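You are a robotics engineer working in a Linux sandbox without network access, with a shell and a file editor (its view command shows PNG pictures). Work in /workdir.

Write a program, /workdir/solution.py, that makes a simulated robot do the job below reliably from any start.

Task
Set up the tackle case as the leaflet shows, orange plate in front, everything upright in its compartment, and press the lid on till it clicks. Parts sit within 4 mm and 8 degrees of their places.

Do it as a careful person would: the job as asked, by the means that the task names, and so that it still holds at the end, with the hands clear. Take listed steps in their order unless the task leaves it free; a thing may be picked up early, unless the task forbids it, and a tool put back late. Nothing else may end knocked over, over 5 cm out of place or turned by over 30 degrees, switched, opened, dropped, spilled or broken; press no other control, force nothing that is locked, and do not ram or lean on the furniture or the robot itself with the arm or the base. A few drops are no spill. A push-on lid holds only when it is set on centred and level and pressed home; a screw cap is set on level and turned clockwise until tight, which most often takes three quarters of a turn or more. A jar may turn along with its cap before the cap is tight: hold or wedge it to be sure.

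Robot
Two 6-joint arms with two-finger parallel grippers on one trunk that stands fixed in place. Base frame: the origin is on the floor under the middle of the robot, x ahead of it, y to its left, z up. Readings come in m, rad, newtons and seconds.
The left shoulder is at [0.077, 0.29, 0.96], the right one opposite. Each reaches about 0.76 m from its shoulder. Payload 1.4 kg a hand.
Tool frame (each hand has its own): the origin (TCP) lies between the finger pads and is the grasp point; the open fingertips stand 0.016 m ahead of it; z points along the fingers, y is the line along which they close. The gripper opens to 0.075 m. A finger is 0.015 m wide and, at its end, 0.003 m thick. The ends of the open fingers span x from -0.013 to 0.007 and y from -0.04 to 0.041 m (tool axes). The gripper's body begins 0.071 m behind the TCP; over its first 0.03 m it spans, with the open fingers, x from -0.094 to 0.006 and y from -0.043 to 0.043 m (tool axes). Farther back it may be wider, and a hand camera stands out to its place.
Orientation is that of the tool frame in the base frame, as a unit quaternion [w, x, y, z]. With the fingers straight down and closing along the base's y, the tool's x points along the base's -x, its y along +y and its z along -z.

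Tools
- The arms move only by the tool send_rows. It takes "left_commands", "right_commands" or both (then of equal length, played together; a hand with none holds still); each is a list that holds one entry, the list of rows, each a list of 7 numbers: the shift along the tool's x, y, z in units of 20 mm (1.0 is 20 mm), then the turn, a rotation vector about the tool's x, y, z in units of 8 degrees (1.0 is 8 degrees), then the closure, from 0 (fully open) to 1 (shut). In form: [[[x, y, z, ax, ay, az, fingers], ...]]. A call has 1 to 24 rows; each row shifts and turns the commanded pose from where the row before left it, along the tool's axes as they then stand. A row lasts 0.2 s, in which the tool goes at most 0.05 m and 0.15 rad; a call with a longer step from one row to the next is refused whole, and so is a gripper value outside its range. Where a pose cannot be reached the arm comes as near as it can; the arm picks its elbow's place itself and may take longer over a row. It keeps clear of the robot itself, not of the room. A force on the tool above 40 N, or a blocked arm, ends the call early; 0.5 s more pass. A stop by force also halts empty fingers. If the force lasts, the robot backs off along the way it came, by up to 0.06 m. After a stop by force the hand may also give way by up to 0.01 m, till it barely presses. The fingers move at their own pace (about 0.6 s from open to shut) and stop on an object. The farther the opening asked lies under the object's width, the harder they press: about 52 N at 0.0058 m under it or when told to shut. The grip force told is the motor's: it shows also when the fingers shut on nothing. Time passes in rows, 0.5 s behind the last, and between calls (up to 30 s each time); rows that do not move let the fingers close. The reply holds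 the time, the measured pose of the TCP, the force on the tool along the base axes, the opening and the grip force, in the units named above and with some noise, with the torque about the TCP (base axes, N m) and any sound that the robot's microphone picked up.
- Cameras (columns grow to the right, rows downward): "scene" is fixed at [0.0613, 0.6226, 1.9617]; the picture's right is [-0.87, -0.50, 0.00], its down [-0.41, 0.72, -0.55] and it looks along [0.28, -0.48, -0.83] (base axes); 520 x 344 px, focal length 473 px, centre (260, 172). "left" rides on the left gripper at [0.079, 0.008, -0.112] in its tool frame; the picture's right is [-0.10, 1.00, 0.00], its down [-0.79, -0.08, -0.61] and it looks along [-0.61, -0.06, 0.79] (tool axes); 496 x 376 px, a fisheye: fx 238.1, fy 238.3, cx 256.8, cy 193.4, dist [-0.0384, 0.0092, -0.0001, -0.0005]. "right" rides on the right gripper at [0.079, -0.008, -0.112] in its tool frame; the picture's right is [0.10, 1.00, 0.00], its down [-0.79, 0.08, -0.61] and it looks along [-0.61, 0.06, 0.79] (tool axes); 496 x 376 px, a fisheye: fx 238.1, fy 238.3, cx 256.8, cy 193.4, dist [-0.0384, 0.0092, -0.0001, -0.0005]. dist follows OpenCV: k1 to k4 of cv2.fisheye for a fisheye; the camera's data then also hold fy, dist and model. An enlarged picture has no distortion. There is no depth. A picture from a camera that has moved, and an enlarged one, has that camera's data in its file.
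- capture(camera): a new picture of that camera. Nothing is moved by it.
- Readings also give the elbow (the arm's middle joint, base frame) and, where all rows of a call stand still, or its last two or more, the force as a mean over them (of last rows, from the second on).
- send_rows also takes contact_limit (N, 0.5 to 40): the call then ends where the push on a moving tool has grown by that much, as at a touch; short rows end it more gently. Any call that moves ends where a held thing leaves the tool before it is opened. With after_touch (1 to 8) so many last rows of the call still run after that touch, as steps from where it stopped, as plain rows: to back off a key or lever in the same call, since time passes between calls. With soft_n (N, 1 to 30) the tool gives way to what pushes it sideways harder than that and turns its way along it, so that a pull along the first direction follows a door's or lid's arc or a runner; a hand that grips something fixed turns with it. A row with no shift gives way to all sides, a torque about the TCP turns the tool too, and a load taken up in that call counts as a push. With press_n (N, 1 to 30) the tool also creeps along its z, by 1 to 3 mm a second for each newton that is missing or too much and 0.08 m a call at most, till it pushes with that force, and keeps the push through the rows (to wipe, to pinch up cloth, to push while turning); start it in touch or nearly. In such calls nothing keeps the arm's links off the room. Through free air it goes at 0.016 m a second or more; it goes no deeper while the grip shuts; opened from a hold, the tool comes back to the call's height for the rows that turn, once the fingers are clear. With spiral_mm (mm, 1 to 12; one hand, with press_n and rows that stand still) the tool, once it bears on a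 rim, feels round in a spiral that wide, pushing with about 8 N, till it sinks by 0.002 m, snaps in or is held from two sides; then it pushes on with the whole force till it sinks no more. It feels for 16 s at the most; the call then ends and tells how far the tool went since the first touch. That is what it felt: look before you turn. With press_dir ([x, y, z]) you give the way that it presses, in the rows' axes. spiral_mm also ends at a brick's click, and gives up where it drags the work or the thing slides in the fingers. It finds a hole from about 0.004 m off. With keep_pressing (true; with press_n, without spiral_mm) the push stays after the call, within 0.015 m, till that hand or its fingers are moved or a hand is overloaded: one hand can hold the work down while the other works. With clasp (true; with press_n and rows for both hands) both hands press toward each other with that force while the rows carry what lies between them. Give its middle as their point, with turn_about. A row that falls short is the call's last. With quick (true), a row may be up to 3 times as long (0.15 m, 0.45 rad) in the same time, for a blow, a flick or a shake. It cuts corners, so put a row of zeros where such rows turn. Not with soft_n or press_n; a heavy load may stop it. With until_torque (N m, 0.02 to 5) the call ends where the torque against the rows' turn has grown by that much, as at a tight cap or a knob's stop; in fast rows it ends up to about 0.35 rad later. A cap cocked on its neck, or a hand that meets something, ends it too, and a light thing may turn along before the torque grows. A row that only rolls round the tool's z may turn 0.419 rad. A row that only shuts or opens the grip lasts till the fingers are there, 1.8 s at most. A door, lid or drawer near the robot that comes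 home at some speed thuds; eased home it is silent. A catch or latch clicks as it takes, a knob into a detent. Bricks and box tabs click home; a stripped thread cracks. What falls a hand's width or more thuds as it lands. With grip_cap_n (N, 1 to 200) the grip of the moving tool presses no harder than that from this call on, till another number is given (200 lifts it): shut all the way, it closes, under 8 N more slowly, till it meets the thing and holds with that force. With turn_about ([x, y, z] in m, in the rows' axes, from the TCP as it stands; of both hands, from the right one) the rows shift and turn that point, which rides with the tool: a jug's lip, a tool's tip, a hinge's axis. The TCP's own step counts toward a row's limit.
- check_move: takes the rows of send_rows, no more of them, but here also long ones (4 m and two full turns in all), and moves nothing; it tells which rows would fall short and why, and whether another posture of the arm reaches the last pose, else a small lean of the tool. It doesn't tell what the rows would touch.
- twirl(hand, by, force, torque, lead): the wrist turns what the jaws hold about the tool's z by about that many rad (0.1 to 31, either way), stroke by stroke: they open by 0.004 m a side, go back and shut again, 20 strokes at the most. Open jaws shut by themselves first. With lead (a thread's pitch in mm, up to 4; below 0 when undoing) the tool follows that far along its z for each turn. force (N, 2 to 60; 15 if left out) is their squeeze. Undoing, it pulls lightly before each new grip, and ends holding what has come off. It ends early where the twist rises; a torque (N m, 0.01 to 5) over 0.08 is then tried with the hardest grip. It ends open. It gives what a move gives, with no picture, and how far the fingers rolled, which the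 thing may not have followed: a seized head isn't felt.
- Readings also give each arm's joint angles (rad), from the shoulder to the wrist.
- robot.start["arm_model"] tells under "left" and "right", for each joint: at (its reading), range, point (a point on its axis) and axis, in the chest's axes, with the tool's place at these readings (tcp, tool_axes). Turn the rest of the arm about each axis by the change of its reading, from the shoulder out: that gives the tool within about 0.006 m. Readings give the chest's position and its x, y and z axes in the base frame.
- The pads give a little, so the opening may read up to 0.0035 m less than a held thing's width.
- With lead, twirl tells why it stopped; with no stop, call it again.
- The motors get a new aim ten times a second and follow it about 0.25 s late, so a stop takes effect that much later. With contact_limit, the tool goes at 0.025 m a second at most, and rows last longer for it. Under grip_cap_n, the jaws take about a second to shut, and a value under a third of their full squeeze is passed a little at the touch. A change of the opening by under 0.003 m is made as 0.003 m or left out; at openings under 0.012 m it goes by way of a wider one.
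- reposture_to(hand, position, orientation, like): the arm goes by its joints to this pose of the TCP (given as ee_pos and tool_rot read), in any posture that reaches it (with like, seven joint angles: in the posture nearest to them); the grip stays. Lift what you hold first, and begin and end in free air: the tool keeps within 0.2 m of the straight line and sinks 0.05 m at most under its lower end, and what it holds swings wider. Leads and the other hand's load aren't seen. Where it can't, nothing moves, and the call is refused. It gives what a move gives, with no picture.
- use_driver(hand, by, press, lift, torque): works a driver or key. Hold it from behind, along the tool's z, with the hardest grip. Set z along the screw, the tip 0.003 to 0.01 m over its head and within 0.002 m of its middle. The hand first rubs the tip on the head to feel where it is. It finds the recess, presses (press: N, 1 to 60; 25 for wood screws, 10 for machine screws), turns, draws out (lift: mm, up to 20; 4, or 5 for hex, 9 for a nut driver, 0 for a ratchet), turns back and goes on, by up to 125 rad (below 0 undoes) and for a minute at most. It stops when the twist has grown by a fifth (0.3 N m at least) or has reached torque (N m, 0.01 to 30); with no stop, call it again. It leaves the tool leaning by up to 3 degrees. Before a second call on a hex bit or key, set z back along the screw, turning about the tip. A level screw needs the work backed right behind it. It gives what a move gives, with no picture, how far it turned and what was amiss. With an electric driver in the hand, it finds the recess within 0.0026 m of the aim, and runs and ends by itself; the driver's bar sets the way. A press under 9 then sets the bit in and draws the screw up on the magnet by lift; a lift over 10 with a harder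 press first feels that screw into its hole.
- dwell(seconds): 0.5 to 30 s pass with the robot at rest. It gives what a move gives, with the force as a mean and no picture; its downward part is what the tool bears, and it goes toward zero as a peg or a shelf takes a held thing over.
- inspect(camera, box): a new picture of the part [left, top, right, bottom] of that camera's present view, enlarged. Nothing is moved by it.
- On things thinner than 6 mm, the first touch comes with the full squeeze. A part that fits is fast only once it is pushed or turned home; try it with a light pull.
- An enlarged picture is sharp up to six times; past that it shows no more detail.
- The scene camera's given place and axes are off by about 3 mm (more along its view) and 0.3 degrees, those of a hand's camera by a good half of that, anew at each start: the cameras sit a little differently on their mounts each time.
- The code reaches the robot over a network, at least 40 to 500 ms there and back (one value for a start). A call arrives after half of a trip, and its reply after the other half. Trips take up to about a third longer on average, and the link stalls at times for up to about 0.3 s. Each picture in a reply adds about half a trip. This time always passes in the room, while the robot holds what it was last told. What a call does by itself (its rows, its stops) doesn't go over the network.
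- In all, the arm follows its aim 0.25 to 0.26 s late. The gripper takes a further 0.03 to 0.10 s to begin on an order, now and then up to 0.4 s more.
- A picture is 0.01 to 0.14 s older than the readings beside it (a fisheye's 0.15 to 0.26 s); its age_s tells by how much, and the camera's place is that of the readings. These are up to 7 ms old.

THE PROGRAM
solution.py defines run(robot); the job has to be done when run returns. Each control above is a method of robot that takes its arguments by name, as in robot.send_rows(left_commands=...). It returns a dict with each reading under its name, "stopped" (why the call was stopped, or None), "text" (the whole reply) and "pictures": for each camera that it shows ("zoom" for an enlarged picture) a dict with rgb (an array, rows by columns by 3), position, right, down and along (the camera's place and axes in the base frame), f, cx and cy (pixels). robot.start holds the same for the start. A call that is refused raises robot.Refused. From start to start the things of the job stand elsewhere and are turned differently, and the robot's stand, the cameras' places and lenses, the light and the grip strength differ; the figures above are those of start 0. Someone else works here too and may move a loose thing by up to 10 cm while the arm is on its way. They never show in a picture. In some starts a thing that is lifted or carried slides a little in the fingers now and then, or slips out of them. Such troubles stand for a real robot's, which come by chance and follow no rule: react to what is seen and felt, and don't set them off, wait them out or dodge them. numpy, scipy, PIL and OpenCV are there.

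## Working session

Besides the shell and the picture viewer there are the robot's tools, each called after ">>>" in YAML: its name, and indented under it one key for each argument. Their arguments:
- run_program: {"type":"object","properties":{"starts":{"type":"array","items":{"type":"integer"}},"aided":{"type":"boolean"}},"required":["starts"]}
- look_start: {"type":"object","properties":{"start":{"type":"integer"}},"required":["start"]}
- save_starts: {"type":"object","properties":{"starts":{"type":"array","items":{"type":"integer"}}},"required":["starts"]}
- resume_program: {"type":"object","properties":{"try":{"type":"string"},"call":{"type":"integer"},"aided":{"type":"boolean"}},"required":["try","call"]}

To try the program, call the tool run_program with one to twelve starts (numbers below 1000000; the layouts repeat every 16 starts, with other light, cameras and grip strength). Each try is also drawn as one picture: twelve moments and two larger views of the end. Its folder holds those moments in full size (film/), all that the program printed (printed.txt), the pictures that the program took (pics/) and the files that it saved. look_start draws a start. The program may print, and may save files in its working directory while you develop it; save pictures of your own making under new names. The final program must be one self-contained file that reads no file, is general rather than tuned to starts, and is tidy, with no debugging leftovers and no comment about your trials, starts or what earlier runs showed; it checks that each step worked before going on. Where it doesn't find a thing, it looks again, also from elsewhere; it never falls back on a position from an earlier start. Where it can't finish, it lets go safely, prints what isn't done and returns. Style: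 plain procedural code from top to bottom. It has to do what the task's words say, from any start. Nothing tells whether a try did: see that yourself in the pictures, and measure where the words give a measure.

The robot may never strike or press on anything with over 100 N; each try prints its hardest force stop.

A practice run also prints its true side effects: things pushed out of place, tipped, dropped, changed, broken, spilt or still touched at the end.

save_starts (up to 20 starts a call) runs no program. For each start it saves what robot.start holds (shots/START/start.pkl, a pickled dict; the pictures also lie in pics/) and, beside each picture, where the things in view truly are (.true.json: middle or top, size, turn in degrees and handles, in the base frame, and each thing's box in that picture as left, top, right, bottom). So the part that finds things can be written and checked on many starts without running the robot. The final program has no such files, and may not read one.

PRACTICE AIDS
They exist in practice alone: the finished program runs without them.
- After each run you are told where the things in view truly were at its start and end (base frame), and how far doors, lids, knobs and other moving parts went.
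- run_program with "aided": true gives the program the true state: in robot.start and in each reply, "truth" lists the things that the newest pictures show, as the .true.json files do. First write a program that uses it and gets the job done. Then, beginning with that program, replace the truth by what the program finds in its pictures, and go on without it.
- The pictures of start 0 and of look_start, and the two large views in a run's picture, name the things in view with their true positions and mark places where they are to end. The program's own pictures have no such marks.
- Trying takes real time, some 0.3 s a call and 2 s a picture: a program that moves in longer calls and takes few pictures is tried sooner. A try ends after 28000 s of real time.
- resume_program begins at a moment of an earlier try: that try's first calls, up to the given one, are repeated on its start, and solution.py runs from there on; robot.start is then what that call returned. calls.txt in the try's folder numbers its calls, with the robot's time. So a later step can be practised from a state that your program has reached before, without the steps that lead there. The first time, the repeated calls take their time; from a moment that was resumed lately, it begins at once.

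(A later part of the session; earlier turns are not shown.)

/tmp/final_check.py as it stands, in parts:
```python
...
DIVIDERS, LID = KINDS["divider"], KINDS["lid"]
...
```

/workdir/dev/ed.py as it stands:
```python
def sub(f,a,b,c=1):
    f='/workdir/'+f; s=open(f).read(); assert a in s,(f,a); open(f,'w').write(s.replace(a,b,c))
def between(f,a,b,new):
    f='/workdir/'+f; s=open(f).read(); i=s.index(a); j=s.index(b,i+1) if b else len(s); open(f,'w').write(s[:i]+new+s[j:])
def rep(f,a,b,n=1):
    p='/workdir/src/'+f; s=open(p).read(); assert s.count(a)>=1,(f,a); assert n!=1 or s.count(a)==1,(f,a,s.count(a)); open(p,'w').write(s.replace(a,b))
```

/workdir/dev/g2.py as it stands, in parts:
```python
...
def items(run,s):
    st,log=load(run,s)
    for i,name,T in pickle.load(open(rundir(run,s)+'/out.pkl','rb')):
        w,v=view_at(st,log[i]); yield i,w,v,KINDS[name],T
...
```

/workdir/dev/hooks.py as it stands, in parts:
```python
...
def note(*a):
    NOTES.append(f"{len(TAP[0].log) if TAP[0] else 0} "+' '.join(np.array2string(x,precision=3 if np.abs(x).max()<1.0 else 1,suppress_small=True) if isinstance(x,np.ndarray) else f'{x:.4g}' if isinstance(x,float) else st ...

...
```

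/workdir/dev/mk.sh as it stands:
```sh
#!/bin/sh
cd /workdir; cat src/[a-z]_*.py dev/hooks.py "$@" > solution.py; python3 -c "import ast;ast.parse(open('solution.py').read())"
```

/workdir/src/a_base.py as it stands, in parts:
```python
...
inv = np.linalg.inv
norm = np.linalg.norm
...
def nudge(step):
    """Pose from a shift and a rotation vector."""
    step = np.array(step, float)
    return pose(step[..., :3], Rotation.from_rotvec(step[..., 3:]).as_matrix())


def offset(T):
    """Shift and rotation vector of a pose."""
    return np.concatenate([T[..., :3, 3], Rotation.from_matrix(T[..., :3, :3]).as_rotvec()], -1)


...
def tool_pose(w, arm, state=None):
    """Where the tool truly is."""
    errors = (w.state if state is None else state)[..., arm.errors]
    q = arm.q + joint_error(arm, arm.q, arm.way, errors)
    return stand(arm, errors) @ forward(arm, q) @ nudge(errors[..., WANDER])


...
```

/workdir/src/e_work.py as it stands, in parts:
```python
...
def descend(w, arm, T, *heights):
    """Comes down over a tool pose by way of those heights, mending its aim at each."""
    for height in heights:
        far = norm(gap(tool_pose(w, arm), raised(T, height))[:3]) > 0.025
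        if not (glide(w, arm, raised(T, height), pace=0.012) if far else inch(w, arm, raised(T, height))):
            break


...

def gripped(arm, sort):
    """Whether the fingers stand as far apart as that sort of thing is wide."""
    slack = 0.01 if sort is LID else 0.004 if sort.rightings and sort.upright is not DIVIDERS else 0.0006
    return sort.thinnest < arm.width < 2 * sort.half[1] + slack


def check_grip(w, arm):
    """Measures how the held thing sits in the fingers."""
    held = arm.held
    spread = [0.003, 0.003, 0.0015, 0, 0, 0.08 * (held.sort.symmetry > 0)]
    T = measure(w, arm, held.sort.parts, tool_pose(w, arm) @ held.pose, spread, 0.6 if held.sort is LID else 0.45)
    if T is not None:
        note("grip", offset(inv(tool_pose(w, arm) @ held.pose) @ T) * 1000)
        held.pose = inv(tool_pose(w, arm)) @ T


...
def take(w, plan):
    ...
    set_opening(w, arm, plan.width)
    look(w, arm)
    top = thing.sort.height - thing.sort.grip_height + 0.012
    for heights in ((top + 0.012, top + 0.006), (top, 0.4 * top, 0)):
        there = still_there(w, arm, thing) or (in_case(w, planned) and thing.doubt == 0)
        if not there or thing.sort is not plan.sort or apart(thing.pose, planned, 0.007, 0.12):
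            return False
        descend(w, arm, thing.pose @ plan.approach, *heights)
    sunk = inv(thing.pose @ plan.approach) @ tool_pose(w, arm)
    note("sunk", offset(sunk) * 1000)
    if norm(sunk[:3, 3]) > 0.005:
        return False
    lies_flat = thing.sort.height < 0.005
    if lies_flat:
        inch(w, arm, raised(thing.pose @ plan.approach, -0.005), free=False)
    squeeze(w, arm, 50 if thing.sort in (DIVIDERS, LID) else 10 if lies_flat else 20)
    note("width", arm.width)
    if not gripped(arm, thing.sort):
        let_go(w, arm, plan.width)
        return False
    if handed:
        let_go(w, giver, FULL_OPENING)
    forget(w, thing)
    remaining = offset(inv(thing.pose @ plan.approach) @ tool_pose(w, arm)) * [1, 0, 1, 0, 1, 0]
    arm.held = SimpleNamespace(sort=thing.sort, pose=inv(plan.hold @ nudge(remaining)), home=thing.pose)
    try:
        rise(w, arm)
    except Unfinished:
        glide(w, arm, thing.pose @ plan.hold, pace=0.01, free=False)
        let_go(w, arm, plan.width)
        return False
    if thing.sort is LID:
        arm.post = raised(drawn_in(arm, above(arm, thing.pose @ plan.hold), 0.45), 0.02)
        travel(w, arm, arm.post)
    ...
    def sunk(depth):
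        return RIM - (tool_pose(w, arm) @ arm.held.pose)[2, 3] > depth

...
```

```bash
cd /workdir; cat src/c_things.py | sed -n 1,175p
```

```text
# ---------------------------------------------------------------- things

POT = turned((0.0184, 0), (0.0193, 0.016), (0.0195, 0.0226), (0.0179, 0.024))
SPOOL = turned((0.0229, 0.0172), (0.0229, 0.0185), (0.0224, 0.019))
BOBBER = turned((0.0135, 0.0139), (0.0125, 0.0237), (0.0066, 0.029))
BOBBER_FOOT, BOBBER_STEM = turned((0.0085, 0), (0.0125, 0.0042), (0.0135, 0.0139)), turned((0.0018, 0.035))
WEIGHT = turned((0.0118, 0), (0.013, 0.003), (0.0127, 0.008), (0.0113, 0.015), (0.0075, 0.021), (0.004, 0.0246))
LURE = mirrored((0.001, 0.014),
                (-0.0228, 0.0036), (-0.003, 0.0096), (0.0188, 0.0105), (0.0345, 0.0056), (0.0378, 0.0015))
TAIL = mirrored((0.006, 0.0094), (-0.038, 0.0095), (-0.023, 0.0033))
WAIST = pose([-0.022, 0, 0])
DIVIDER = np.vstack([block([-0.027, 0.027], [-0.001, 0.001], [0]),
                     block([-0.0285, 0.0285], [-0.001, 0.001], [0.003, 0.036])])
RACKED_DIVIDER = block([-0.0285, 0.0285], [-0.001, 0.001], [0.012, 0.036])
HANDLE = block([-0.0395, 0.0395], [-0.0063, 0.0063], [0.0125, 0.0345])
PLATE = grid([-CASE_HALF[0] - 0.002], np.linspace(-0.028, 0.028, 8), np.linspace(0.014, 0.026, 4))
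LID_HALF, LID_TOP = np.array([0.1432, 0.0949]), 0.012
CLEAR_PLATE = block(*np.outer(LID_HALF, [-1, 1]), [0, LID_TOP])
RACK_FLOOR, RACK_TOP, CASE_FLOOR = 0.008, 0.02, 0.004


def kind(name, parts, half, height, grip_height, symmetry=0.0, level=0.0):
    """A sort of thing: its coloured convex parts, half its footprint, its height, where it is gripped, the
    turn after which it looks the same (0 if round), and the height at which it stands before it is packed."""
    half = np.broadcast_to(half, 2)
    sort = SimpleNamespace(name=name, parts=parts, half=half, extent=LID_HALF if name == "lid" else half,
                           height=height, grip_height=grip_height, symmetry=symmetry, level=level,
                           thinnest=max(2 * half[1] - 0.007, 0.0007), rightings=[])
    sort.upright = sort
    return sort


def fallen(name, axis, tilt, pivot, tilts, yaw=0, more_parts=(), unseen=np.zeros((0, 3))):
    """A sort of thing as it lies after a fall, turned by yaw and tilted about an axis (degrees). It is gripped at the
    pivot, a point of the upright thing. Its rightings are the poses, at lesser tilts, in which it may be let go."""
    parts = [*KINDS[name].parts, *more_parts]
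    body = np.vstack([unseen, *[shape for _, shape in parts]])

    def resting(tilt):
        T = pose([0, 0, 0], about(axis, tilt * DEG) @ about(2, yaw * DEG)) @ pose(np.negative(pivot))
        return raised(T, -apply(T, body)[:, 2].min())

    rest, points = resting(tilt), apply(resting(tilt), body)
    sort = kind(f"{name} at {tilt}, {yaw}", [(colour, apply(rest, shape)) for colour, shape in parts],
                np.abs(points[:, :2]).max(0), points[:, 2].max(), max((rest @ pose(pivot))[2, 3], 0.0115),
                0 if tilt == 180 else 2 * np.pi)
    sort.upright, sort.rest, sort.rightings = KINDS[name], rest, [resting(each) @ inv(rest) for each in tilts]
    return sort


def by_waist(lure):
    """A lure as it is gripped at its narrow waist."""
    parts = [(colour, apply(inv(WAIST), shape)) for colour, shape in lure.parts]
    sort = kind(lure.name + " by its waist", parts, (0.06, 0.0065), lure.height, lure.grip_height, lure.symmetry)
    sort.upright = lure
    return sort


KINDS = {each.name: each for each in (
    kind("gold lure", [("yellow", LURE), ("red", TAIL)], (0.0385, 0.011), 0.016, 0.013, 2 * np.pi),
    kind("teal lure", [("teal", LURE), ("red", TAIL)], (0.0385, 0.011), 0.016, 0.013, 2 * np.pi),
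    kind("green pot", [("green", POT)], 0.0195, 0.024, 0.019),
    kind("black pot", [("black", POT)], 0.0195, 0.024, 0.019),
    kind("spool", [("blue", SPOOL)], 0.023, 0.019, 0.016),
    kind("red bobber", [("red", BOBBER)], 0.0135, 0.035, 0.016),
    kind("yellow bobber", [("yellow", BOBBER)], 0.0135, 0.035, 0.016),
    kind("pink weight", [("pink", WEIGHT)], 0.013, 0.03, 0.013),
    kind("purple weight", [("purple", WEIGHT)], 0.013, 0.03, 0.013),
    kind("divider", [("orange", DIVIDER)], (0.0285, 0.001), 0.036, 0.028, np.pi, RACK_FLOOR),
    kind("lid", [("orange", HANDLE), ("grey", CLEAR_PLATE)], (0.0405, 0.007), 0.035, 0.026, np.pi))}
DIVIDERS, LID = KINDS["divider"], KINDS["lid"]
WAISTS = {name: by_waist(KINDS[name]) for name in ("gold lure", "teal lure")}
FLAT_DIVIDER = fallen("divider", 1, 90, [0, 0, 0.018], [0], 90)
CROSSWISE_DIVIDER = fallen("divider", 0, 90, [0, 0, 0.018], [90])
FALLEN = [FLAT_DIVIDER] + [fallen(name, 0, 90, [0.004, 0.005, 0.0075], [30, 37]) for name in ("gold lure", "teal lure")]
FALLEN += [fallen(name, 1, tilt, [0, 0, height], tilts) for name in ("green pot", "black pot")
           for tilt, height, tilts in ((85, 0.015, [0, 12, 24]), (180, 0.011, [85, 97]))]
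FALLEN += [fallen(name, 1, tilt, [0, 0, 0.0139], tilts, 0, [("grey", BOBBER_FOOT)], BOBBER_STEM)
           for name in ("red bobber", "yellow bobber") for tilt, tilts in ((84, [0, 8, 16]), (135, [84]))]
FALLEN += [fallen(name, 1, 116, [0, 0, 0.009], [20, 28, 36]) for name in ("pink weight", "purple weight")]


def place(name, x, y, yaw=0.0, z=CASE_FLOOR):
    """A place in the case, and whether its part is there."""
    return SimpleNamespace(sort=KINDS[name], pose=flat(x, y, yaw, z), filled=False)


def leaflet():
    """The places that the leaflet shows, in its order."""
    outer, inner = 0.1033, 0.0343
    return [place("divider", ROW, 0), place("divider", 0, SLOT_PITCH), place("divider", 0, -SLOT_PITCH),
            place("divider", -ROW, SLOT_PITCH), place("divider", -ROW, 0), place("divider", -ROW, -SLOT_PITCH),
            place("gold lure", ROW, 0.069, -np.pi / 2), place("teal lure", ROW, -0.069, -np.pi / 2),
            place("green pot", 0, outer), place("spool", 0, 0.032),
            place("spool", 0, -0.032), place("black pot", 0, -outer),
            place("red bobber", -ROW, outer), place("yellow bobber", -ROW, inner),
            place("pink weight", -ROW, -inner), place("purple weight", -ROW, -outer),
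            place("lid", 0, 0, np.pi / 2, 0.034)]


def silhouette(view, points):
    """The corners of a convex point set that make its outline in a picture, in order."""
    seen = apply(inv(view.pose), points)
    plane = (seen[:, :2] / np.maximum(seen[:, 2:], 1e-3)).astype(np.float32)
    return points[cv2.convexHull(plane, returnPoints=False)[:, 0]]


def outline(view, points):
    """Points spread along a silhouette, their pixels, and the outward normals there."""
    ring = silhouette(view, points)
    sides = np.roll(ring, -1, 0) - ring
    lengths = norm(project(view, ring + sides) - project(view, ring), axis=1)
    counts = np.ceil(lengths / max(lengths.sum() / 70, 1) + 1e-6).astype(int)
    side = np.repeat(np.arange(len(ring)), counts)
    points = ring[side] + sides[side] * np.concatenate([(np.arange(n) + 0.5) / n for n in counts])[:, None]
    uv = project(view, points)
    normal = (project(view, points + 0.01 * sides[side]) - uv)[:, ::-1] * [1, -1]
    return points, uv, normal / (norm(normal, axis=1, keepdims=True) + 1e-12)


def compartment(w, points):
    """A number for the compartment in which each point of the case frame lies; 0 outside the case."""
    row = np.rint(points[:, 0] / ROW)
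    number = 10 * (row + 2)
    for x, y in [each.pose[:2, 3] for each in w.places if each.filled and each.sort is DIVIDERS]:
        number += (row == round(x / ROW)) & (points[:, 1] > y)
    return number * (np.abs(points[:, :2]) < CASE_HALF).all(1)


def behind_wall(w, view, points):
    """Which points the walls and dividers of the case hide from the camera."""
    eye, points = apply(inv(case_pose(w)), view.pose[None, :3, 3])[0], apply(inv(case_pose(w)), points)
    share = (RIM + 0.002 - points[:, 2:]) / max(eye[2] - points[:, 2].min(), 1e-3)
    at_rim = points + (eye - points) * np.clip(share, 0, 1)
    return compartment(w, points) != compartment(w, at_rim)


def in_sight(w, view, parts, T, shape, points):
    """Which points of one part of a thing at pose T are hidden neither by the hands, the walls nor its other parts."""
    others = [apply(T, other) for _, other in parts if other is not shape and other is not CLEAR_PLATE]
    hidden = view.blind | cover(view, others, 1) if others else view.blind
    return (sample(hidden, project(view, points)[:, None])[:, 0] == 0) & ~behind_wall(w, view, points)


def edge_profiles(w, view, parts, T, steps, fine):
    """Looks across the outline of a thing at pose T for the place where its colour ends; if fine, for any
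    sharp step, as sheen takes the colour from the very edge.

    Returns the edge's strength at those steps (pixels) across each visible point, how a nudge of
    the thing moves each point, and the share of the outline that is in view.
    """
    found, half = [], max(2 * (steps[1] - steps[0]), 1)
    for colour, shape in parts:
        points, uv, normal = outline(view, apply(T, shape))
        seen = in_sight(w, view, parts, T, shape, points)
        rates = np.stack([((project(view, points + 1e-5 * e) - uv) * normal).sum(1) for e in T[:3, :3].T], 1) / 1e-5
        inner, middle, outer = [uv[:, None] + normal[:, None] * (steps + shift)[:, None] for shift in (-half, 0, half)]
        drop = np.tanh(4 * sample(tint(view, colour), inner)) - np.tanh(4 * sample(tint(view, colour), outer))
        if fine:
            drop = 0.2 * drop + np.tanh(2 * norm(sample(view.log, inner) - sample(view.log, outer), axis=2))
        drop = np.maximum(drop, 0) * (sample(view.blind, middle) == 0)
        found.append(np.c_[drop, rates, np.cross(apply(inv(T), points), rates), seen])
    found = np.vstack(found)
    seen = found[:, -1] > 0
    return found[seen, :-7], found[seen, -7:-1], seen.mean()


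def fit_outline(w, view, parts, T, spread):
    """Fits a thing's coloured parts to a picture, from pose T with that spread (shifts and turns, its own axes).

    Returns the pose, the share of the visible outline that agrees, and the share that is in view.
    """
    scale = view.lens["f"] / norm(T[:3, 3] - view.pose[:3, 3])
    first, last = float(np.clip(2.5 * scale * max(spread[:3]), 4, 60)), max(2.0, 0.001 * scale)
    prior, start = np.diag(1 / (np.array(spread) + 1e-5) ** 2), T
```

```bash
cd /workdir; cat > dev/q30.py <<'E'
import glob,re,collections,sys
import numpy as np
rows=collections.defaultdict(list)
for d in sorted(glob.glob('/workdir/runs/0[4-9]*_start*')):
    n=int(d.split('/')[-1][:3])
    if n not in (42,47,56,59,67,70) and n<71: continue
    try: L=open(d+'/notes.txt').read().split('\n')
    except: continue
    cur=None; last=None
    for l in L:
        m=re.match(r'(\d+) (pack|aside|right) ([a-z ]+?)( at .*?)? (\[|\(|None)',l)
        if m: cur=m.group(3)+(m.group(4) or ''); kind=m.group(2); line=l; last=None
        m=re.match(r'(\d+) sunk \[(.*)\]',l)
        if m: sunk=np.array(m.group(2).split(),float)
        m=re.match(r'(\d+) width (.*)',l)
        if m and cur:
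            lean=re.search(r', (\d+)\)$',line) if kind=='pack' else None
            last=dict(run=d.split('/')[-1],call=int(m.group(1)),w=float(m.group(2))*1000,sunk=sunk,slip=None,lean=lean and int(lean.group(1))); rows[cur].append(last)
        m=re.match(r'(\d+) SLIP',l)
        if m and last: last['slip']=int(m.group(1))-last['call']
for k,v in rows.items():
    w=np.array([r['w'] for r in v])
    print(k,len(v),'width pct',np.percentile(w,[0,2,10,50,100]).round(1))
    for r in v:
        if r['slip'] is not None or r['w']<np.median(w)-.7: print('    ',r['run'],r['call'],round(r['w'],1),r['sunk'][:3],r['lean'],'SLIP +%d'%r['slip'] if r['slip'] is not None else '')
E
python3 dev/q30.py
```

```text
green pot 83 width pct [37.4 37.4 37.6 37.8 38.1]
spool 144 width pct [43.9 44.  44.  44.8 45.2]
     042_start103 645 43.9 [-1.5  0.  -0.3] 20 
     042_start119 57 44.0 [1.9 0.2 1.2] None 
     042_start119 554 44.0 [ 3.5 -0.5  0.7] 20 
     042_start124 94 44.0 [ 0.7  0.6 -0.5] None 
     047_start119 136 44.0 [-0.3 -0.6  0.2] None 
     047_start119 590 44.0 [ 1.7  0.2 -0.5] 20 
     047_start119 624 44.0 [ 2.6  0.6 -0.1] 20 
     047_start132 84 44.0 [ 0.   0.1 -0.5] None 
     047_start132 510 44.0 [-1.6 -0.2 -0.5] 20 
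     047_start135 160 43.9 [-1.9 -0.1  0. ] None 
     056_start136 149 44.0 [-1.8  0.3  0. ] None 
     056_start136 557 44.0 [-1.5  0.2 -0.1] 20 
     056_start140 138 44.0 [4.2 0.9 2. ] None 
     056_start140 688 44.0 [-1.3 -0.3 -0.3] 20 
     059_start149 545 44.0 [-0.7 -0.7  0.9] 20 
     067_start159 607 44.0 [-0.5 -0.2 -0.7] 20 
     070_start167 111 43.9 [ 0.7 -0.2  0.4] None 
purple weight 66 width pct [23.6 23.8 24.  24.2 24.8]
     059_start150 862 24.5 [-0.2  0.2  0.4] 30 SLIP +1
divider 301 width pct [0.  1.3 1.4 1.4 1.7]
     042_start124 348 0.0 [-0.6  0.2 -1.6] 15 
black pot 65 width pct [37.4 37.5 37.6 37.8 38.2]
yellow bobber 65 width pct [25.1 25.2 25.3 25.7 26. ]
red bobber 68 width pct [25.2 25.2 25.4 25.7 26. ]
gold lure 100 width pct [19.4 19.5 20.1 20.5 21.1]
     047_start100 357 19.5 [-1.5 -1.  -0.5] None 
     059_start148 367 19.4 [-3.3  0.  -2.1] None 
     059_start150 440 20.5 [ 0.8 -1.  -0.5] 25 SLIP +2
     059_start153 447 20.7 [-1.8 -0.6 -1.7] 35 SLIP +1
     067_start156 463 20.4 [-1.2  3.2 -2.7] 20 SLIP +1
     067_start158 460 20.2 [-0.4  0.2 -0.9] 10 SLIP +8
     070_start164 370 19.5 [-2.8 -2.1 -1.1] None 
     070_start168 466 20.6 [ 0.3 -1.2 -1.7] 10 SLIP +2
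     070_start169 435 19.6 [ 2.  -0.7  0.1] None 
teal lure 91 width pct [ 0.  19.9 20.1 20.4 23.9]
     047_start100 414 0.0 [ 0.1  1.3 -0.7] 30 
     047_start130 491 20.4 [2.  1.8 2. ] 35 SLIP +2
     056_start138 462 19.7 [-3.5  2.3 -0.9] None 
     056_start140 487 20.6 [-0.   0.   0.8] None SLIP +1
     070_start168 525 20.5 [ 0.1 -0.7 -0.3] 30 SLIP +1
pink weight 72 width pct [22.8 23.3 23.6 24.1 24.8]
     047_start130 783 23.3 [-0.3 -0.2  0.2] None 
     067_start158 831 23.9 [-0.2 -0.2  0. ] 20 SLIP +1
     070_start162 804 24.0 [4.4 0.2 0.7] None SLIP +1
     070_start162 827 22.8 [-3.8 -0.1 -0.9] None SLIP +3
lid 63 width pct [13.4 13.5 13.5 13.7 21.1]
     056_start136 845 13.7 [-1.  -0.4 -0.8] 25 SLIP +1
     056_start138 779 13.6 [-2.3  0.3 -0.3] None SLIP +1
gold lure at 90, 0 1 width pct [15.2 15.2 15.2 15.2 15.2]
```

```bash
cd /workdir; for s in 166 167 169; do echo == $s; awk '/pack lid/{f=1} f' runs/070_start$s/notes.txt | grep -v 'measure [01]' | cut -c1-150; done
```

```text
== 166
874 pack lid ('right', array([ 0.596, -0.555]), np.float64(2.9), 25)
885 sunk [  2.9   3.    0.2 -11.2  14.3   1.2]
886 width 0.0171
892 grip [ 1.9  1.1  0.7  0.1  0.  13.3]
897 over [ 1.3  0.5 13.7  3.1 -4.3  4.5]
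898 lid [ 0.4  0.   7.7 -2.1  5.1  4.6]
899 lid [  2.4   1.8   2.9  11.9 -12.5   3.6]
900 pressed [ 1.8  3.7 -0.3 23.8 -6.6  3.7]
901 pressed [ 2.1  3.9 -2.8 44.1  3.3  0.5]
902 pressed [  1.4   4.4  -1.   64.8  -5.6 -23.8]
906 up 0.034 [ -4.2  -3.1 -11.5]
908 pack lid ('right', array([ 0.438, -0.053]), np.float64(0.1), 15)
918 sunk [-0.9 -0.4 -1.8  3.8  1.7 -1.1]
919 width 0.0137
924 grip [ 0.5  0.5 -0.4 -0.  -0.  -2. ]
929 over [-0.9 -0.6 14.1 -0.6  2.9  2.9]
930 lid [-0.4 -0.2  7.2 -1.   5.3  3. ]
931 lid [-0.   0.2  0.5  6.4 -4.8  3. ]
931 TEXT heard: snap
932 pressed [-0.4  0.7 -3.1 13.2 -8.6  2.7]
936 up 0.034 [ -3.3  -0.7 -10.5]
937 CK 937
== 167
832 pack lid None
832 aside lid [ 0.76  -0.271] None
832 pull [ 0.76  -0.271] 1.432 [ 0.77  -0.298  0.037] [ 0.71  -0.301  0.037] 62
843 pulled [ 9.4 -0.3 11.5]
846 up 0 [-17.8  -0.2  -6.8]
852 pack lid None
852 aside lid [ 0.738 -0.272] ('right', array([ 0.57 , -0.456]), np.float64(9.0))
863 sunk [-0.9 -0.3 -1.7  1.5 -1.1 -5.6]
864 width 0.0207
874 grip [-2.2  1.6 -5.5 -2.7  1.2 45.2]
880 laid [-3.   0.1  2.6 -3.8 12.3  0.1]
883 up 0.032 [-14.9  -0.9 -14.2]
885 pack lid ('right', array([ 0.57 , -0.457]), np.float64(5.9), 30)
889 pack lid ('right', array([ 0.57 , -0.457]), np.float64(5.7), 30)
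899 sunk [ -4.8  -0.4  -2.2   0.5 -15.5   0.9]
899 pack lid ('right', array([ 0.57 , -0.458]), np.float64(6.1), 30)
910 sunk [ 2.3  0.7  0.2 -4.3 14.4  1. ]
911 width 0.0136
918 grip [-0.1 -0.3  0.8  0.2  0.1 -3. ]
923 over [  3.4   2.3  26.    9.1 -13.7  -1.5]
925 over [-0.   0.  14.7 -2.1  5.8  0.2]
926 lid [-1.  -0.9  3.8 -6.  11.5  0.2]
927 lid [ 0.2  0.1 -0.1 -2.8  8.2  0.6]
928 pressed [ 0.3  0.8 -2.9 10.4 -1.7 -3. ]
928 TEXT heard: snap
929 pressed [-0.8  2.  -6.3 16.6  7.2 -5. ]
933 up 0.034 [-3.1 -4.8  1.5]
936 CK 936
== 169
801 pack lid None
801 aside lid [ 0.671 -0.408] ('right', array([ 0.45 , -0.663]), np.float64(1.0))
812 sunk [ 4.2  0.2  0.6 -3.6  9.8 -3.8]
813 width 0.0136
823 grip [ 0.6  0.  -0.2  1.3 -2.2 -6. ]
829 laid [-0.9  0.3 -0.1  2.8  0.2 -5.8]
832 up 0.032 [-12.6   2.4 -15.4]
834 pack lid ('right', array([ 0.449, -0.663]), np.float64(0.3), 20)
844 sunk [-2.7  1.7 -2.3 -2.7 -8.8  4.7]
845 width 0.0136
851 grip [ 0.  -0.2 -0.5  0.1  0.   4.8]
856 over [ 0.5  0.2 16.2 -0.9  4.9 -3.1]
857 lid [ 1.9  1.   9.4  8.5 -7.3 -4.5]
858 lid [ 0.3  0.  -1.5 -0.9  7.7 -4.2]
859 pressed [ 1.3  0.6 -3.8  0.7  3.8 -4.3]
859 TEXT heard: snap
860 pressed [ 1.   0.5 -7.8 -3.7 10.8 -5.6]
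864 up 0.034 [-7.1 -5.6 -3.5]
867 CK 867
```

```bash
cd /workdir/dev; python3 - <<'E'
from ed import *
between('src/e_work.py','def gripped(arm, sort):','def check_grip(','''def gripped(w, arm, sort):
    """Whether the fingers stand as far apart as that sort of thing is wide. A grip off its middle would not last."""
    over = 0.01 if sort is LID else 0.004 if sort.rightings and sort.upright is not DIVIDERS else 0.0006
    under = 0.003 + 0.0005 * w.restless if sort.upright is sort else 1
    return max(sort.thinnest, 2 * sort.half[1] - under) < arm.width < 2 * sort.half[1] + over


''')
rep('e_work.py','if not gripped(arm, thing.sort):','if not gripped(w, arm, thing.sort):')
rep('e_work.py','''    sunk = inv(thing.pose @ plan.approach) @ tool_pose(w, arm)
    note("sunk", offset(sunk) * 1000)
    if norm(sunk[:3, 3]) > 0.005:
        return False
''','''
    def miss():
        return offset(inv(thing.pose @ plan.approach) @ tool_pose(w, arm))

    for _ in range(3):
        note("sunk", miss() * 1000)
        if 0.003 < norm(miss()[:3]) < 0.008:
            descend(w, arm, thing.pose @ plan.approach, 0.005, 0)
    if norm(miss()[:3]) > 0.005:
        return False
''')
rep('e_work.py','''    remaining = offset(inv(thing.pose @ plan.approach) @ tool_pose(w, arm)) * [1, 0, 1, 0, 1, 0]
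    arm.held = SimpleNamespace(sort=thing.sort, pose=inv(plan.hold @ nudge(remaining)), home=thing.pose)
''','''    hold = plan.hold @ nudge(miss() * [1, 0, 1, 0, 1, 0])
    arm.held = SimpleNamespace(sort=thing.sort, pose=inv(hold), home=thing.pose)
''')
E
grep -n 'gripped' ../src/*; sed -n '/^def take(/,/^def lay(/p' ../src/e_work.py; grep -h ' sunk ' ../runs/070*/notes.txt ../runs/067*/notes.txt | python3 -c "
import sys,re,numpy as np
v=np.array([np.array(re.search(r'\[(.*)\]',l).group(1).split(),float) for l in sys.stdin]); n=np.linalg.norm(v[:,:3],axis=1); print(len(n),np.percentile(n,[50,75,90,95,99]),(n>3).mean())"
```

```text
../src/c_things.py:23:    """A sort of thing: its coloured convex parts, half its footprint, its height, where it is gripped, the
../src/c_things.py:34:    """A sort of thing as it lies after a fall, turned by yaw and tilted about an axis (degrees). It is gripped at the
../src/c_things.py:52:    """A lure as it is gripped at its narrow waist."""
../src/e_work.py:224:def gripped(w, arm, sort):
../src/e_work.py:302:    if not gripped(w, arm, thing.sort):
def take(w, plan):
    """Picks a thing up, unless a closer look shows it elsewhere than planned. In the case, a wall may hide a thing
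    that has been measured before. Tells whether it is held."""
    arm, thing, planned = plan.arm, plan.thing, plan.thing.pose
    giver, handed = other(w, arm), planned[2, 3] > 0.1
    if giver.post is not None and norm(gap(giver.post, planned)[:2]) < 0.25 and not handed:
        giver.post = None
    visit(w, arm, hovering(planned @ plan.approach))
    set_opening(w, arm, plan.width)
    look(w, arm)
    top = thing.sort.height - thing.sort.grip_height + 0.012
    for heights in ((top + 0.012, top + 0.006), (top, 0.4 * top, 0)):
        there = still_there(w, arm, thing) or (in_case(w, planned) and thing.doubt == 0)
        if not there or thing.sort is not plan.sort or apart(thing.pose, planned, 0.007, 0.12):
            return False
        descend(w, arm, thing.pose @ plan.approach, *heights)

    def miss():
        return offset(inv(thing.pose @ plan.approach) @ tool_pose(w, arm))

    for _ in range(3):
        note("sunk", miss() * 1000)
        if 0.003 < norm(miss()[:3]) < 0.008:
            descend(w, arm, thing.pose @ plan.approach, 0.005, 0)
    if norm(miss()[:3]) > 0.005:
        return False
    lies_flat = thing.sort.height < 0.005
    if lies_flat:
        inch(w, arm, raised(thing.pose @ plan.approach, -0.005), free=False)
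    squeeze(w, arm, 50 if thing.sort in (DIVIDERS, LID) else 10 if lies_flat else 20)
    note("width", arm.width)
    if not gripped(w, arm, thing.sort):
        let_go(w, arm, plan.width)
        return False
    if handed:
        let_go(w, giver, FULL_OPENING)
    forget(w, thing)
    hold = plan.hold @ nudge(miss() * [1, 0, 1, 0, 1, 0])
    arm.held = SimpleNamespace(sort=thing.sort, pose=inv(hold), home=thing.pose)
    try:
        rise(w, arm)
    except Unfinished:
        glide(w, arm, thing.pose @ plan.hold, pace=0.01, free=False)
        let_go(w, arm, plan.width)
        return False
    if thing.sort is LID:
        arm.post = raised(drawn_in(arm, above(arm, thing.pose @ plan.hold), 0.45), 0.02)
        travel(w, arm, arm.post)
    return True


def lay(w, arm, goal):
381 [1.23262525 2.12132034 3.01662063 3.78681925 5.27179876] 0.10236220472440945
```

```bash
cd /workdir/dev; python3 - <<'E'
from ed import *
rep('e_work.py','''        note("sunk", miss() * 1000)
        if 0.003 < norm(miss()[:3]) < 0.008:
            descend(w, arm, thing.pose @ plan.approach, 0.005, 0)
''','''        if 0.003 < norm(miss()[:3]) < 0.008:
            note("again", miss() * 1000)
            descend(w, arm, thing.pose @ plan.approach, 0.005, 0)
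    note("sunk", miss() * 1000)
''')
E
cd ..; dev/mk.sh
```

```text
(no output)
```

>>> run_program:
  starts: [170,171,172,173,174,175,176,177,178]

```text
start 170: the program ran to its end; ended at 1587 s after 928 calls; force stops 0; side effects: none; picture: runs/071_start170/film.png
truly, at the start (base frame, m): tackle case middle [0.573, -0.01, 0.761], turned -83.0 degrees; divider middle [0.38, -0.18, 0.766], turned -86.0 degrees; divider middle [0.382, -0.216, 0.766], turned -86.0 degrees; divider middle [0.384, -0.252, 0.766], turned -86.0 degrees; divider middle [0.387, -0.288, 0.766], turned -86.0 degrees; divider middle [0.389, -0.324, 0.766], turned -86.0 degrees; divider middle [0.392, -0.36, 0.766], turned -86.0 degrees; gold jigging lure middle [0.454, 0.419, 0.748], turned -89.0 degrees; teal jigging lure middle [0.647, 0.286, 0.748], turned -85.0 degrees; green bait pot middle [0.391, 0.175, 0.752], turned 57.0 degrees; blue line spool middle [0.513, 0.348, 0.749], turned -23.0 degrees; blue line spool middle [0.412, -0.014, 0.749], turned 86.0 degrees; black bait pot middle [0.39, 0.078, 0.752], turned -172.0 degrees; red bobber middle [0.511, 0.189, 0.757], turned 62.0 degrees; yellow bobber middle [0.459, 0.245, 0.757], turned -88.0 degrees; pink depth weight middle [0.595, 0.26, 0.755], turned 11.0 degrees
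truly, at the end (base frame, m): tackle case middle [0.429, 0.058, 0.761], turned -90.0 degrees; divider middle [0.491, 0.057, 0.762], turned -90.0 degrees; divider middle [0.37, 0.058, 0.762], turned -90.0 degrees; divider middle [0.43, -0.011, 0.762], turned -90.0 degrees; divider middle [0.37, 0.126, 0.762], turned -90.0 degrees; divider middle [0.368, -0.011, 0.762], turned -90.0 degrees; divider middle [0.431, 0.126, 0.762], turned -90.0 degrees; gold jigging lure middle [0.492, 0.125, 0.752], turned -91.0 degrees; teal jigging lure middle [0.492, -0.012, 0.752], turned -91.0 degrees; green bait pot middle [0.431, 0.161, 0.756], turned 26.0 degrees; blue line spool middle [0.43, 0.089, 0.753], turned 41.0 degrees; blue line spool middle [0.429, 0.026, 0.753], turned 50.0 degrees; black bait pot middle [0.43, -0.046, 0.756], turned -113.0 degrees; red bobber middle [0.371, 0.162, 0.761], turned 46.0 degrees; yellow bobber middle [0.369, 0.093, 0.761], turned -165.0 degrees; pink depth weight middle [0.368, 0.025, 0.759], turned -4.0 degrees

start 171: the program ran to its end; ended at 1176 s after 738 calls; force stops 0; side effects: none; picture: runs/071_start171/film.png
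truly, at the start (base frame, m): tackle case middle [0.545, -0.062, 0.761], turned -88.0 degrees; divider middle [0.341, -0.348, 0.766], turned -77.0 degrees; divider middle [0.349, -0.383, 0.766], turned -77.0 degrees; divider middle [0.358, -0.418, 0.766], turned -77.0 degrees; divider middle [0.366, -0.453, 0.766], turned -77.0 degrees; divider middle [0.375, -0.488, 0.766], turned -77.0 degrees; divider middle [0.383, -0.523, 0.766], turned -77.0 degrees; gold jigging lure middle [0.336, -0.022, 0.748], turned -79.0 degrees; teal jigging lure middle [0.354, 0.104, 0.748], turned -1.0 degrees; green bait pot middle [0.486, -0.274, 0.752], turned 0.0 degrees; blue line spool middle [0.384, 0.232, 0.749], turned -10.0 degrees; blue line spool middle [0.316, -0.175, 0.749], turned 78.0 degrees; black bait pot middle [0.615, 0.146, 0.752], turned 119.0 degrees; red bobber middle [0.413, -0.25, 0.757], turned -20.0 degrees; yellow bobber middle [0.414, 0.353, 0.757], turned -155.0 degrees; pink depth weight middle [0.394, -0.139, 0.755], turned -16.0 degrees
truly, at the end (base frame, m): tackle case middle [0.43, 0.017, 0.761], turned -83.0 degrees; divider middle [0.379, -0.058, 0.762], turned -83.0 degrees; divider middle [0.492, 0.024, 0.762], turned -83.0 degrees; divider middle [0.44, -0.051, 0.762], turned -83.0 degrees; divider middle [0.363, 0.078, 0.762], turned -83.0 degrees; divider middle [0.371, 0.009, 0.762], turned -83.0 degrees; divider middle [0.423, 0.085, 0.762], turned -83.0 degrees; gold jigging lure middle [0.484, 0.092, 0.752], turned -83.0 degrees; teal jigging lure middle [0.5, -0.044, 0.752], turned -83.0 degrees; green bait pot middle [0.418, 0.12, 0.756], turned 6.0 degrees; blue line spool middle [0.437, -0.016, 0.753], turned 12.0 degrees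; blue line spool middle [0.427, 0.049, 0.753], turned 144.0 degrees; black bait pot middle [0.443, -0.087, 0.756], turned 141.0 degrees; red bobber middle [0.359, 0.112, 0.761], turned -13.0 degrees; yellow bobber middle [0.368, 0.043, 0.761], turned -163.0 degrees; pink depth weight middle [0.374, -0.025, 0.759], turned -24.0 degrees

start 172: the program ran to its end; ended at 1266 s after 829 calls; force stops 0; side effects: none; picture: runs/071_start172/film.png
truly, at the start (base frame, m): tackle case middle [0.538, -0.07, 0.761], turned -88.0 degrees; divider middle [0.349, -0.264, 0.766], turned -94.0 degrees; divider middle [0.346, -0.3, 0.766], turned -94.0 degrees; divider middle [0.344, -0.336, 0.766], turned -94.0 degrees; divider middle [0.342, -0.372, 0.766], turned -94.0 degrees; divider middle [0.339, -0.408, 0.766], turned -94.0 degrees; divider middle [0.337, -0.444, 0.766], turned -94.0 degrees; gold jigging lure middle [0.399, -0.125, 0.748], turned 70.0 degrees; teal jigging lure middle [0.34, -0.016, 0.748], turned -179.0 degrees; green bait pot middle [0.693, -0.106, 0.752], turned 177.0 degrees; blue line spool middle [0.432, 0.363, 0.749], turned 81.0 degrees; blue line spool middle [0.318, -0.08, 0.749], turned -119.0 degrees; black bait pot middle [0.595, 0.151, 0.752], turned 22.0 degrees; red bobber middle [0.392, 0.296, 0.757], turned 88.0 degrees; yellow bobber middle [0.438, 0.29, 0.757], turned 96.0 degrees; pink depth weight middle [0.437, 0.193, 0.755], turned -38.0 degrees
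truly, at the end (base frame, m): tackle case middle [0.431, -0.041, 0.761], turned -98.0 degrees; divider middle [0.422, -0.109, 0.762], turned -98.0 degrees; divider middle [0.362, -0.1, 0.762], turned -98.0 degrees; divider middle [0.372, -0.033, 0.762], turned -98.0 degrees; divider middle [0.382, 0.035, 0.762], turned -98.0 degrees; divider middle [0.442, 0.026, 0.762], turned -98.0 degrees; divider middle [0.492, -0.051, 0.762], turned -98.0 degrees; gold jigging lure middle [0.502, 0.016, 0.752], turned -99.0 degrees; teal jigging lure middle [0.485, -0.119, 0.752], turned -98.0 degrees; green bait pot middle [0.447, 0.061, 0.756], turned 154.0 degrees; blue line spool middle [0.437, -0.01, 0.753], turned 58.0 degrees; blue line spool middle [0.427, -0.073, 0.753], turned -83.0 degrees; black bait pot middle [0.417, -0.145, 0.756], turned 29.0 degrees; red bobber middle [0.387, 0.07, 0.761], turned 80.0 degrees; yellow bobber middle [0.377, 0.002, 0.761], turned 89.0 degrees; pink depth weight middle [0.367, -0.066, 0.759], turned -31.0 degrees

start 173: the program ran to its end; ended at 1446 s after 889 calls; force stops 0; side effects: none; picture: runs/071_start173/film.png
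truly, at the start (base frame, m): tackle case middle [0.596, -0.195, 0.761], turned 85.0 degrees; divider middle [0.42, -0.348, 0.766], turned -93.0 degrees; divider middle [0.418, -0.384, 0.766], turned -93.0 degrees; divider middle [0.415, -0.42, 0.766], turned -93.0 degrees; divider middle [0.413, -0.456, 0.766], turned -93.0 degrees; divider middle [0.411, -0.492, 0.766], turned -93.0 degrees; divider middle [0.409, -0.528, 0.766], turned -93.0 degrees; gold jigging lure middle [0.438, 0.152, 0.748], turned 131.0 degrees; teal jigging lure middle [0.404, 0.059, 0.748], turned -156.0 degrees; green bait pot middle [0.44, -0.162, 0.752], turned -62.0 degrees; blue line spool middle [0.624, 0.066, 0.749], turned -9.0 degrees; blue line spool middle [0.365, -0.67, 0.749], turned -163.0 degrees; black bait pot middle [0.521, 0.191, 0.752], turned -5.0 degrees; red bobber middle [0.42, -0.031, 0.757], turned 126.0 degrees; yellow bobber middle [0.71, 0.124, 0.757], turned -49.0 degrees; pink depth weight middle [0.59, 0.216, 0.755], turned -12.0 degrees
truly, at the end (base frame, m): tackle case middle [0.429, -0.013, 0.761], turned -88.0 degrees; divider middle [0.368, 0.054, 0.762], turned -89.0 degrees; divider middle [0.371, -0.083, 0.762], turned -88.0 degrees; divider middle [0.369, -0.014, 0.762], turned -89.0 degrees; divider middle [0.432, -0.081, 0.762], turned -88.0 degrees; divider middle [0.491, -0.011, 0.762], turned -89.0 degrees; divider middle [0.428, 0.055, 0.762], turned -88.0 degrees; gold jigging lure middle [0.489, 0.057, 0.752], turned -88.0 degrees; teal jigging lure middle [0.493, -0.081, 0.752], turned -88.0 degrees; green bait pot middle [0.426, 0.091, 0.756], turned -136.0 degrees; blue line spool middle [0.429, 0.019, 0.753], turned 8.0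 degrees; blue line spool middle [0.43, -0.045, 0.753], turned -117.0 degrees; black bait pot middle [0.432, -0.116, 0.756], turned 11.0 degrees; red bobber middle [0.367, 0.088, 0.761], turned 159.0 degrees; yellow bobber middle [0.369, 0.02, 0.761], turned -33.0 degrees; pink depth weight middle [0.37, -0.049, 0.759], turned -11.0 degrees

start 174: the program ran to its end; ended at 1450 s after 877 calls; force stops 0; side effects: none; picture: runs/071_start174/film.png
truly, at the start (base frame, m): tackle case middle [0.533, -0.067, 0.761], turned -89.0 degrees; divider middle [0.38, -0.279, 0.766], turned -99.0 degrees; divider middle [0.375, -0.314, 0.766], turned -99.0 degrees; divider middle [0.369, -0.35, 0.766], turned -99.0 degrees; divider middle [0.364, -0.385, 0.766], turned -99.0 degrees; divider middle [0.358, -0.421, 0.766], turned -99.0 degrees; divider middle [0.353, -0.457, 0.766], turned -99.0 degrees; gold jigging lure middle [0.414, 0.162, 0.748], turned -153.0 degrees; teal jigging lure middle [0.51, 0.124, 0.748], turned -134.0 degrees; green bait pot middle [0.353, 0.091, 0.752], turned 10.0 degrees; blue line spool middle [0.613, 0.254, 0.749], turned 69.0 degrees; blue line spool middle [0.375, -0.165, 0.749], turned 82.0 degrees; black bait pot middle [0.711, 0.137, 0.752], turned 111.0 degrees; red bobber middle [0.36, -0.069, 0.757], turned 112.0 degrees; yellow bobber middle [0.47, 0.281, 0.757], turned -154.0 degrees; pink depth weight middle [0.507, 0.392, 0.755], turned -164.0 degrees
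truly, at the end (base frame, m): tackle case middle [0.435, 0.058, 0.761], turned -91.0 degrees; divider middle [0.376, 0.128, 0.762], turned -91.0 degrees; divider middle [0.375, 0.059, 0.762], turned -91.0 degrees; divider middle [0.374, -0.01, 0.762], turned -91.0 degrees; divider middle [0.435, -0.01, 0.762], turned -91.0 degrees; divider middle [0.438, 0.126, 0.762], turned -91.0 degrees; divider middle [0.497, 0.057, 0.762], turned -91.0 degrees; gold jigging lure middle [0.496, 0.125, 0.752], turned -91.0 degrees; teal jigging lure middle [0.494, -0.013, 0.752], turned -91.0 degrees; green bait pot middle [0.437, 0.162, 0.756], turned 55.0 degrees; blue line spool middle [0.436, 0.09, 0.753], turned 68.0 degrees; blue line spool middle [0.435, 0.026, 0.753], turned 65.0 degrees; black bait pot middle [0.433, -0.045, 0.756], turned 49.0 degrees; red bobber middle [0.377, 0.163, 0.761], turned 157.0 degrees; yellow bobber middle [0.376, 0.094, 0.761], turned -155.0 degrees; pink depth weight middle [0.374, 0.025, 0.759], turned -180.0 degrees

start 175: the program ran to its end; ended at 1391 s after 884 calls; force stops 0; side effects: none; picture: runs/071_start175/film.png
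truly, at the start (base frame, m): tackle case middle [0.558, -0.118, 0.761], turned -85.0 degrees; divider middle [0.367, -0.313, 0.766], turned -97.0 degrees; divider middle [0.362, -0.348, 0.766], turned -97.0 degrees; divider middle [0.358, -0.384, 0.766], turned -97.0 degrees; divider middle [0.353, -0.42, 0.766], turned -97.0 degrees; divider middle [0.348, -0.456, 0.766], turned -97.0 degrees; divider middle [0.344, -0.491, 0.766], turned -97.0 degrees; gold jigging lure middle [0.659, 0.107, 0.748], turned 151.0 degrees; teal jigging lure middle [0.63, 0.18, 0.748], turned 155.0 degrees; green bait pot middle [0.401, 0.015, 0.752], turned -95.0 degrees; blue line spool middle [0.425, 0.246, 0.749], turned -105.0 degrees; blue line spool middle [0.387, -0.175, 0.749], turned 11.0 degrees; black bait pot middle [0.567, 0.322, 0.752], turned 74.0 degrees; red bobber middle [0.342, -0.236, 0.757], turned 3.0 degrees; yellow bobber middle [0.328, 0.235, 0.757], turned 51.0 degrees; pink depth weight middle [0.527, 0.238, 0.755], turned 15.0 degrees
truly, at the end (base frame, m): tackle case middle [0.433, 0.019, 0.761], turned -91.0 degrees; divider middle [0.373, -0.048, 0.762], turned -91.0 degrees; divider middle [0.374, 0.019, 0.762], turned -91.0 degrees; divider middle [0.434, -0.05, 0.762], turned -91.0 degrees; divider middle [0.375, 0.088, 0.762], turned -91.0 degrees; divider middle [0.496, 0.018, 0.762], turned -91.0 degrees; divider middle [0.436, 0.087, 0.762], turned -91.0 degrees; gold jigging lure middle [0.496, 0.087, 0.752], turned -92.0 degrees; teal jigging lure middle [0.496, -0.05, 0.752], turned -90.0 degrees; green bait pot middle [0.436, 0.121, 0.756], turned -66.0 degrees; blue line spool middle [0.435, 0.052, 0.753], turned -106.0 degrees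; blue line spool middle [0.435, -0.012, 0.753], turned -5.0 degrees; black bait pot middle [0.433, -0.084, 0.756], turned 73.0 degrees; red bobber middle [0.376, 0.124, 0.761], turned 62.0 degrees; yellow bobber middle [0.375, 0.053, 0.761], turned -11.0 degrees; pink depth weight middle [0.373, -0.015, 0.759], turned 62.0 degrees

start 176: the program ran to its end; ended at 1143 s after 757 calls; force stops 0; side effects: none; picture: runs/071_start176/film.png
truly, at the start (base frame, m): tackle case middle [0.569, -0.122, 0.761], turned -84.0 degrees; divider middle [0.369, -0.329, 0.766], turned -89.0 degrees; divider middle [0.37, -0.365, 0.766], turned -89.0 degrees; divider middle [0.37, -0.401, 0.766], turned -89.0 degrees; divider middle [0.371, -0.437, 0.766], turned -89.0 degrees; divider middle [0.371, -0.473, 0.766], turned -89.0 degrees; divider middle [0.372, -0.509, 0.766], turned -89.0 degrees; gold jigging lure middle [0.381, 0.325, 0.748], turned 135.0 degrees; teal jigging lure middle [0.329, -0.002, 0.748], turned -88.0 degrees; green bait pot middle [0.472, 0.097, 0.752], turned 74.0 degrees; blue line spool middle [0.506, 0.224, 0.749], turned 178.0 degrees; blue line spool middle [0.414, -0.159, 0.749], turned -84.0 degrees; black bait pot middle [0.435, 0.166, 0.752], turned -60.0 degrees; red bobber middle [0.326, -0.161, 0.757], turned -110.0 degrees; yellow bobber middle [0.612, 0.193, 0.757], turned 51.0 degrees; pink depth weight middle [0.636, 0.101, 0.755], turned 165.0 degrees
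truly, at the end (base frame, m): tackle case middle [0.454, -0.015, 0.761], turned -90.0 degrees; divider middle [0.516, -0.015, 0.762], turned -90.0 degrees; divider middle [0.394, 0.054, 0.762], turned -90.0 degrees; divider middle [0.455, -0.083, 0.762], turned -90.0 degrees; divider middle [0.455, 0.053, 0.762], turned -90.0 degrees; divider middle [0.395, -0.084, 0.762], turned -90.0 degrees; divider middle [0.394, -0.015, 0.762], turned -90.0 degrees; gold jigging lure middle [0.517, 0.053, 0.752], turned -90.0 degrees; teal jigging lure middle [0.517, -0.084, 0.752], turned -90.0 degrees; green bait pot middle [0.456, 0.087, 0.756], turned 89.0 degrees; blue line spool middle [0.455, 0.017, 0.753], turned 178.0 degrees; blue line spool middle [0.456, -0.046, 0.753], turned -101.0 degrees; black bait pot middle [0.455, -0.118, 0.756], turned -134.0 degrees; red bobber middle [0.393, 0.088, 0.761], turned -110.0 degrees; yellow bobber middle [0.395, 0.019, 0.761], turned 67.0 degrees; pink depth weight middle [0.394, -0.05, 0.759], turned 90.0 degrees

start 177: the program ran to its end; ended at 1845 s after 987 calls; force stops 1, the hardest at 40 N; side effects: none; picture: runs/071_start177/film.png
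truly, at the start (base frame, m): tackle case middle [0.56, 0.048, 0.761], turned -99.0 degrees; divider middle [0.351, -0.227, 0.766], turned -81.0 degrees; divider middle [0.357, -0.262, 0.766], turned -81.0 degrees; divider middle [0.362, -0.298, 0.766], turned -81.0 degrees; divider middle [0.368, -0.333, 0.766], turned -81.0 degrees; divider middle [0.374, -0.369, 0.766], turned -81.0 degrees; divider middle [0.38, -0.404, 0.766], turned -81.0 degrees; gold jigging lure middle [0.557, 0.316, 0.748], turned -128.0 degrees; teal jigging lure middle [0.362, 0.104, 0.748], turned 16.0 degrees; green bait pot middle [0.365, -0.073, 0.752], turned 54.0 degrees; blue line spool middle [0.581, 0.429, 0.749], turned -115.0 degrees; blue line spool middle [0.343, 0.032, 0.749], turned -170.0 degrees; black bait pot middle [0.656, 0.272, 0.752], turned -35.0 degrees; red bobber middle [0.387, 0.167, 0.757], turned -113.0 degrees; yellow bobber middle [0.337, 0.284, 0.757], turned -26.0 degrees; pink depth weight middle [0.413, 0.027, 0.755], turned 9.0 degrees
truly, at the end (base frame, m): tackle case middle [0.455, 0.052, 0.761], turned -90.0 degrees; divider middle [0.456, -0.017, 0.762], turned -90.0 degrees; divider middle [0.395, 0.052, 0.762], turned -90.0 degrees; divider middle [0.395, -0.016, 0.762], turned -90.0 degrees; divider middle [0.396, 0.121, 0.762], turned -90.0 degrees; divider middle [0.457, 0.121, 0.762], turned -90.0 degrees; divider middle [0.517, 0.052, 0.762], turned -90.0 degrees; gold jigging lure middle [0.517, 0.12, 0.752], turned -91.0 degrees; teal jigging lure middle [0.518, -0.02, 0.752], turned -90.0 degrees; green bait pot middle [0.456, 0.155, 0.756], turned 66.0 degrees; blue line spool middle [0.457, 0.084, 0.753], turned -115.0 degrees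; blue line spool middle [0.455, 0.02, 0.753], turned 138.0 degrees; black bait pot middle [0.454, -0.051, 0.756], turned -36.0 degrees; red bobber middle [0.397, 0.155, 0.761], turned -68.0 degrees; yellow bobber middle [0.397, 0.086, 0.761], turned -103.0 degrees; pink depth weight middle [0.396, 0.018, 0.759], turned 84.0 degrees

start 178: the program ran to its end; ended at 1640 s after 858 calls; force stops 0; side effects: none; picture: runs/071_start178/film.png
truly, at the start (base frame, m): tackle case middle [0.616, 0.066, 0.761], turned 79.0 degrees; divider middle [0.381, -0.216, 0.766], turned -91.0 degrees; divider middle [0.381, -0.252, 0.766], turned -91.0 degrees; divider middle [0.381, -0.288, 0.766], turned -91.0 degrees; divider middle [0.381, -0.324, 0.766], turned -91.0 degrees; divider middle [0.38, -0.36, 0.766], turned -91.0 degrees; divider middle [0.38, -0.396, 0.766], turned -91.0 degrees; gold jigging lure middle [0.385, 0.222, 0.748], turned 55.0 degrees; teal jigging lure middle [0.596, 0.436, 0.748], turned 96.0 degrees; green bait pot middle [0.508, 0.334, 0.752], turned 43.0 degrees; blue line spool middle [0.595, 0.349, 0.749], turned -36.0 degrees; blue line spool middle [0.443, -0.081, 0.749], turned -113.0 degrees; black bait pot middle [0.42, 0.314, 0.752], turned 3.0 degrees; red bobber middle [0.397, 0.059, 0.757], turned -71.0 degrees; yellow bobber middle [0.454, 0.215, 0.757], turned 148.0 degrees; pink depth weight middle [0.773, 0.246, 0.755], turned -65.0 degrees
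truly, at the end (base frame, m): tackle case middle [0.427, 0.066, 0.761], turned -88.0 degrees; divider middle [0.427, 0.134, 0.762], turned -88.0 degrees; divider middle [0.431, -0.003, 0.762], turned -88.0 degrees; divider middle [0.37, -0.004, 0.762], turned -88.0 degrees; divider middle [0.366, 0.132, 0.762], turned -88.0 degrees; divider middle [0.368, 0.063, 0.762], turned -88.0 degrees; divider middle [0.49, 0.067, 0.762], turned -88.0 degrees; gold jigging lure middle [0.487, 0.136, 0.752], turned -89.0 degrees; teal jigging lure middle [0.491, -0.002, 0.752], turned -88.0 degrees; green bait pot middle [0.425, 0.169, 0.756], turned 30.0 degrees; blue line spool middle [0.428, 0.098, 0.753], turned -49.0 degrees; blue line spool middle [0.429, 0.032, 0.753], turned -141.0 degrees; black bait pot middle [0.43, -0.039, 0.756], turned -10.0 degrees; red bobber middle [0.364, 0.167, 0.761], turned -38.0 degrees; yellow bobber middle [0.367, 0.098, 0.761], turned 165.0 degrees; pink depth weight middle [0.369, 0.03, 0.759], turned -94.0 degrees
```

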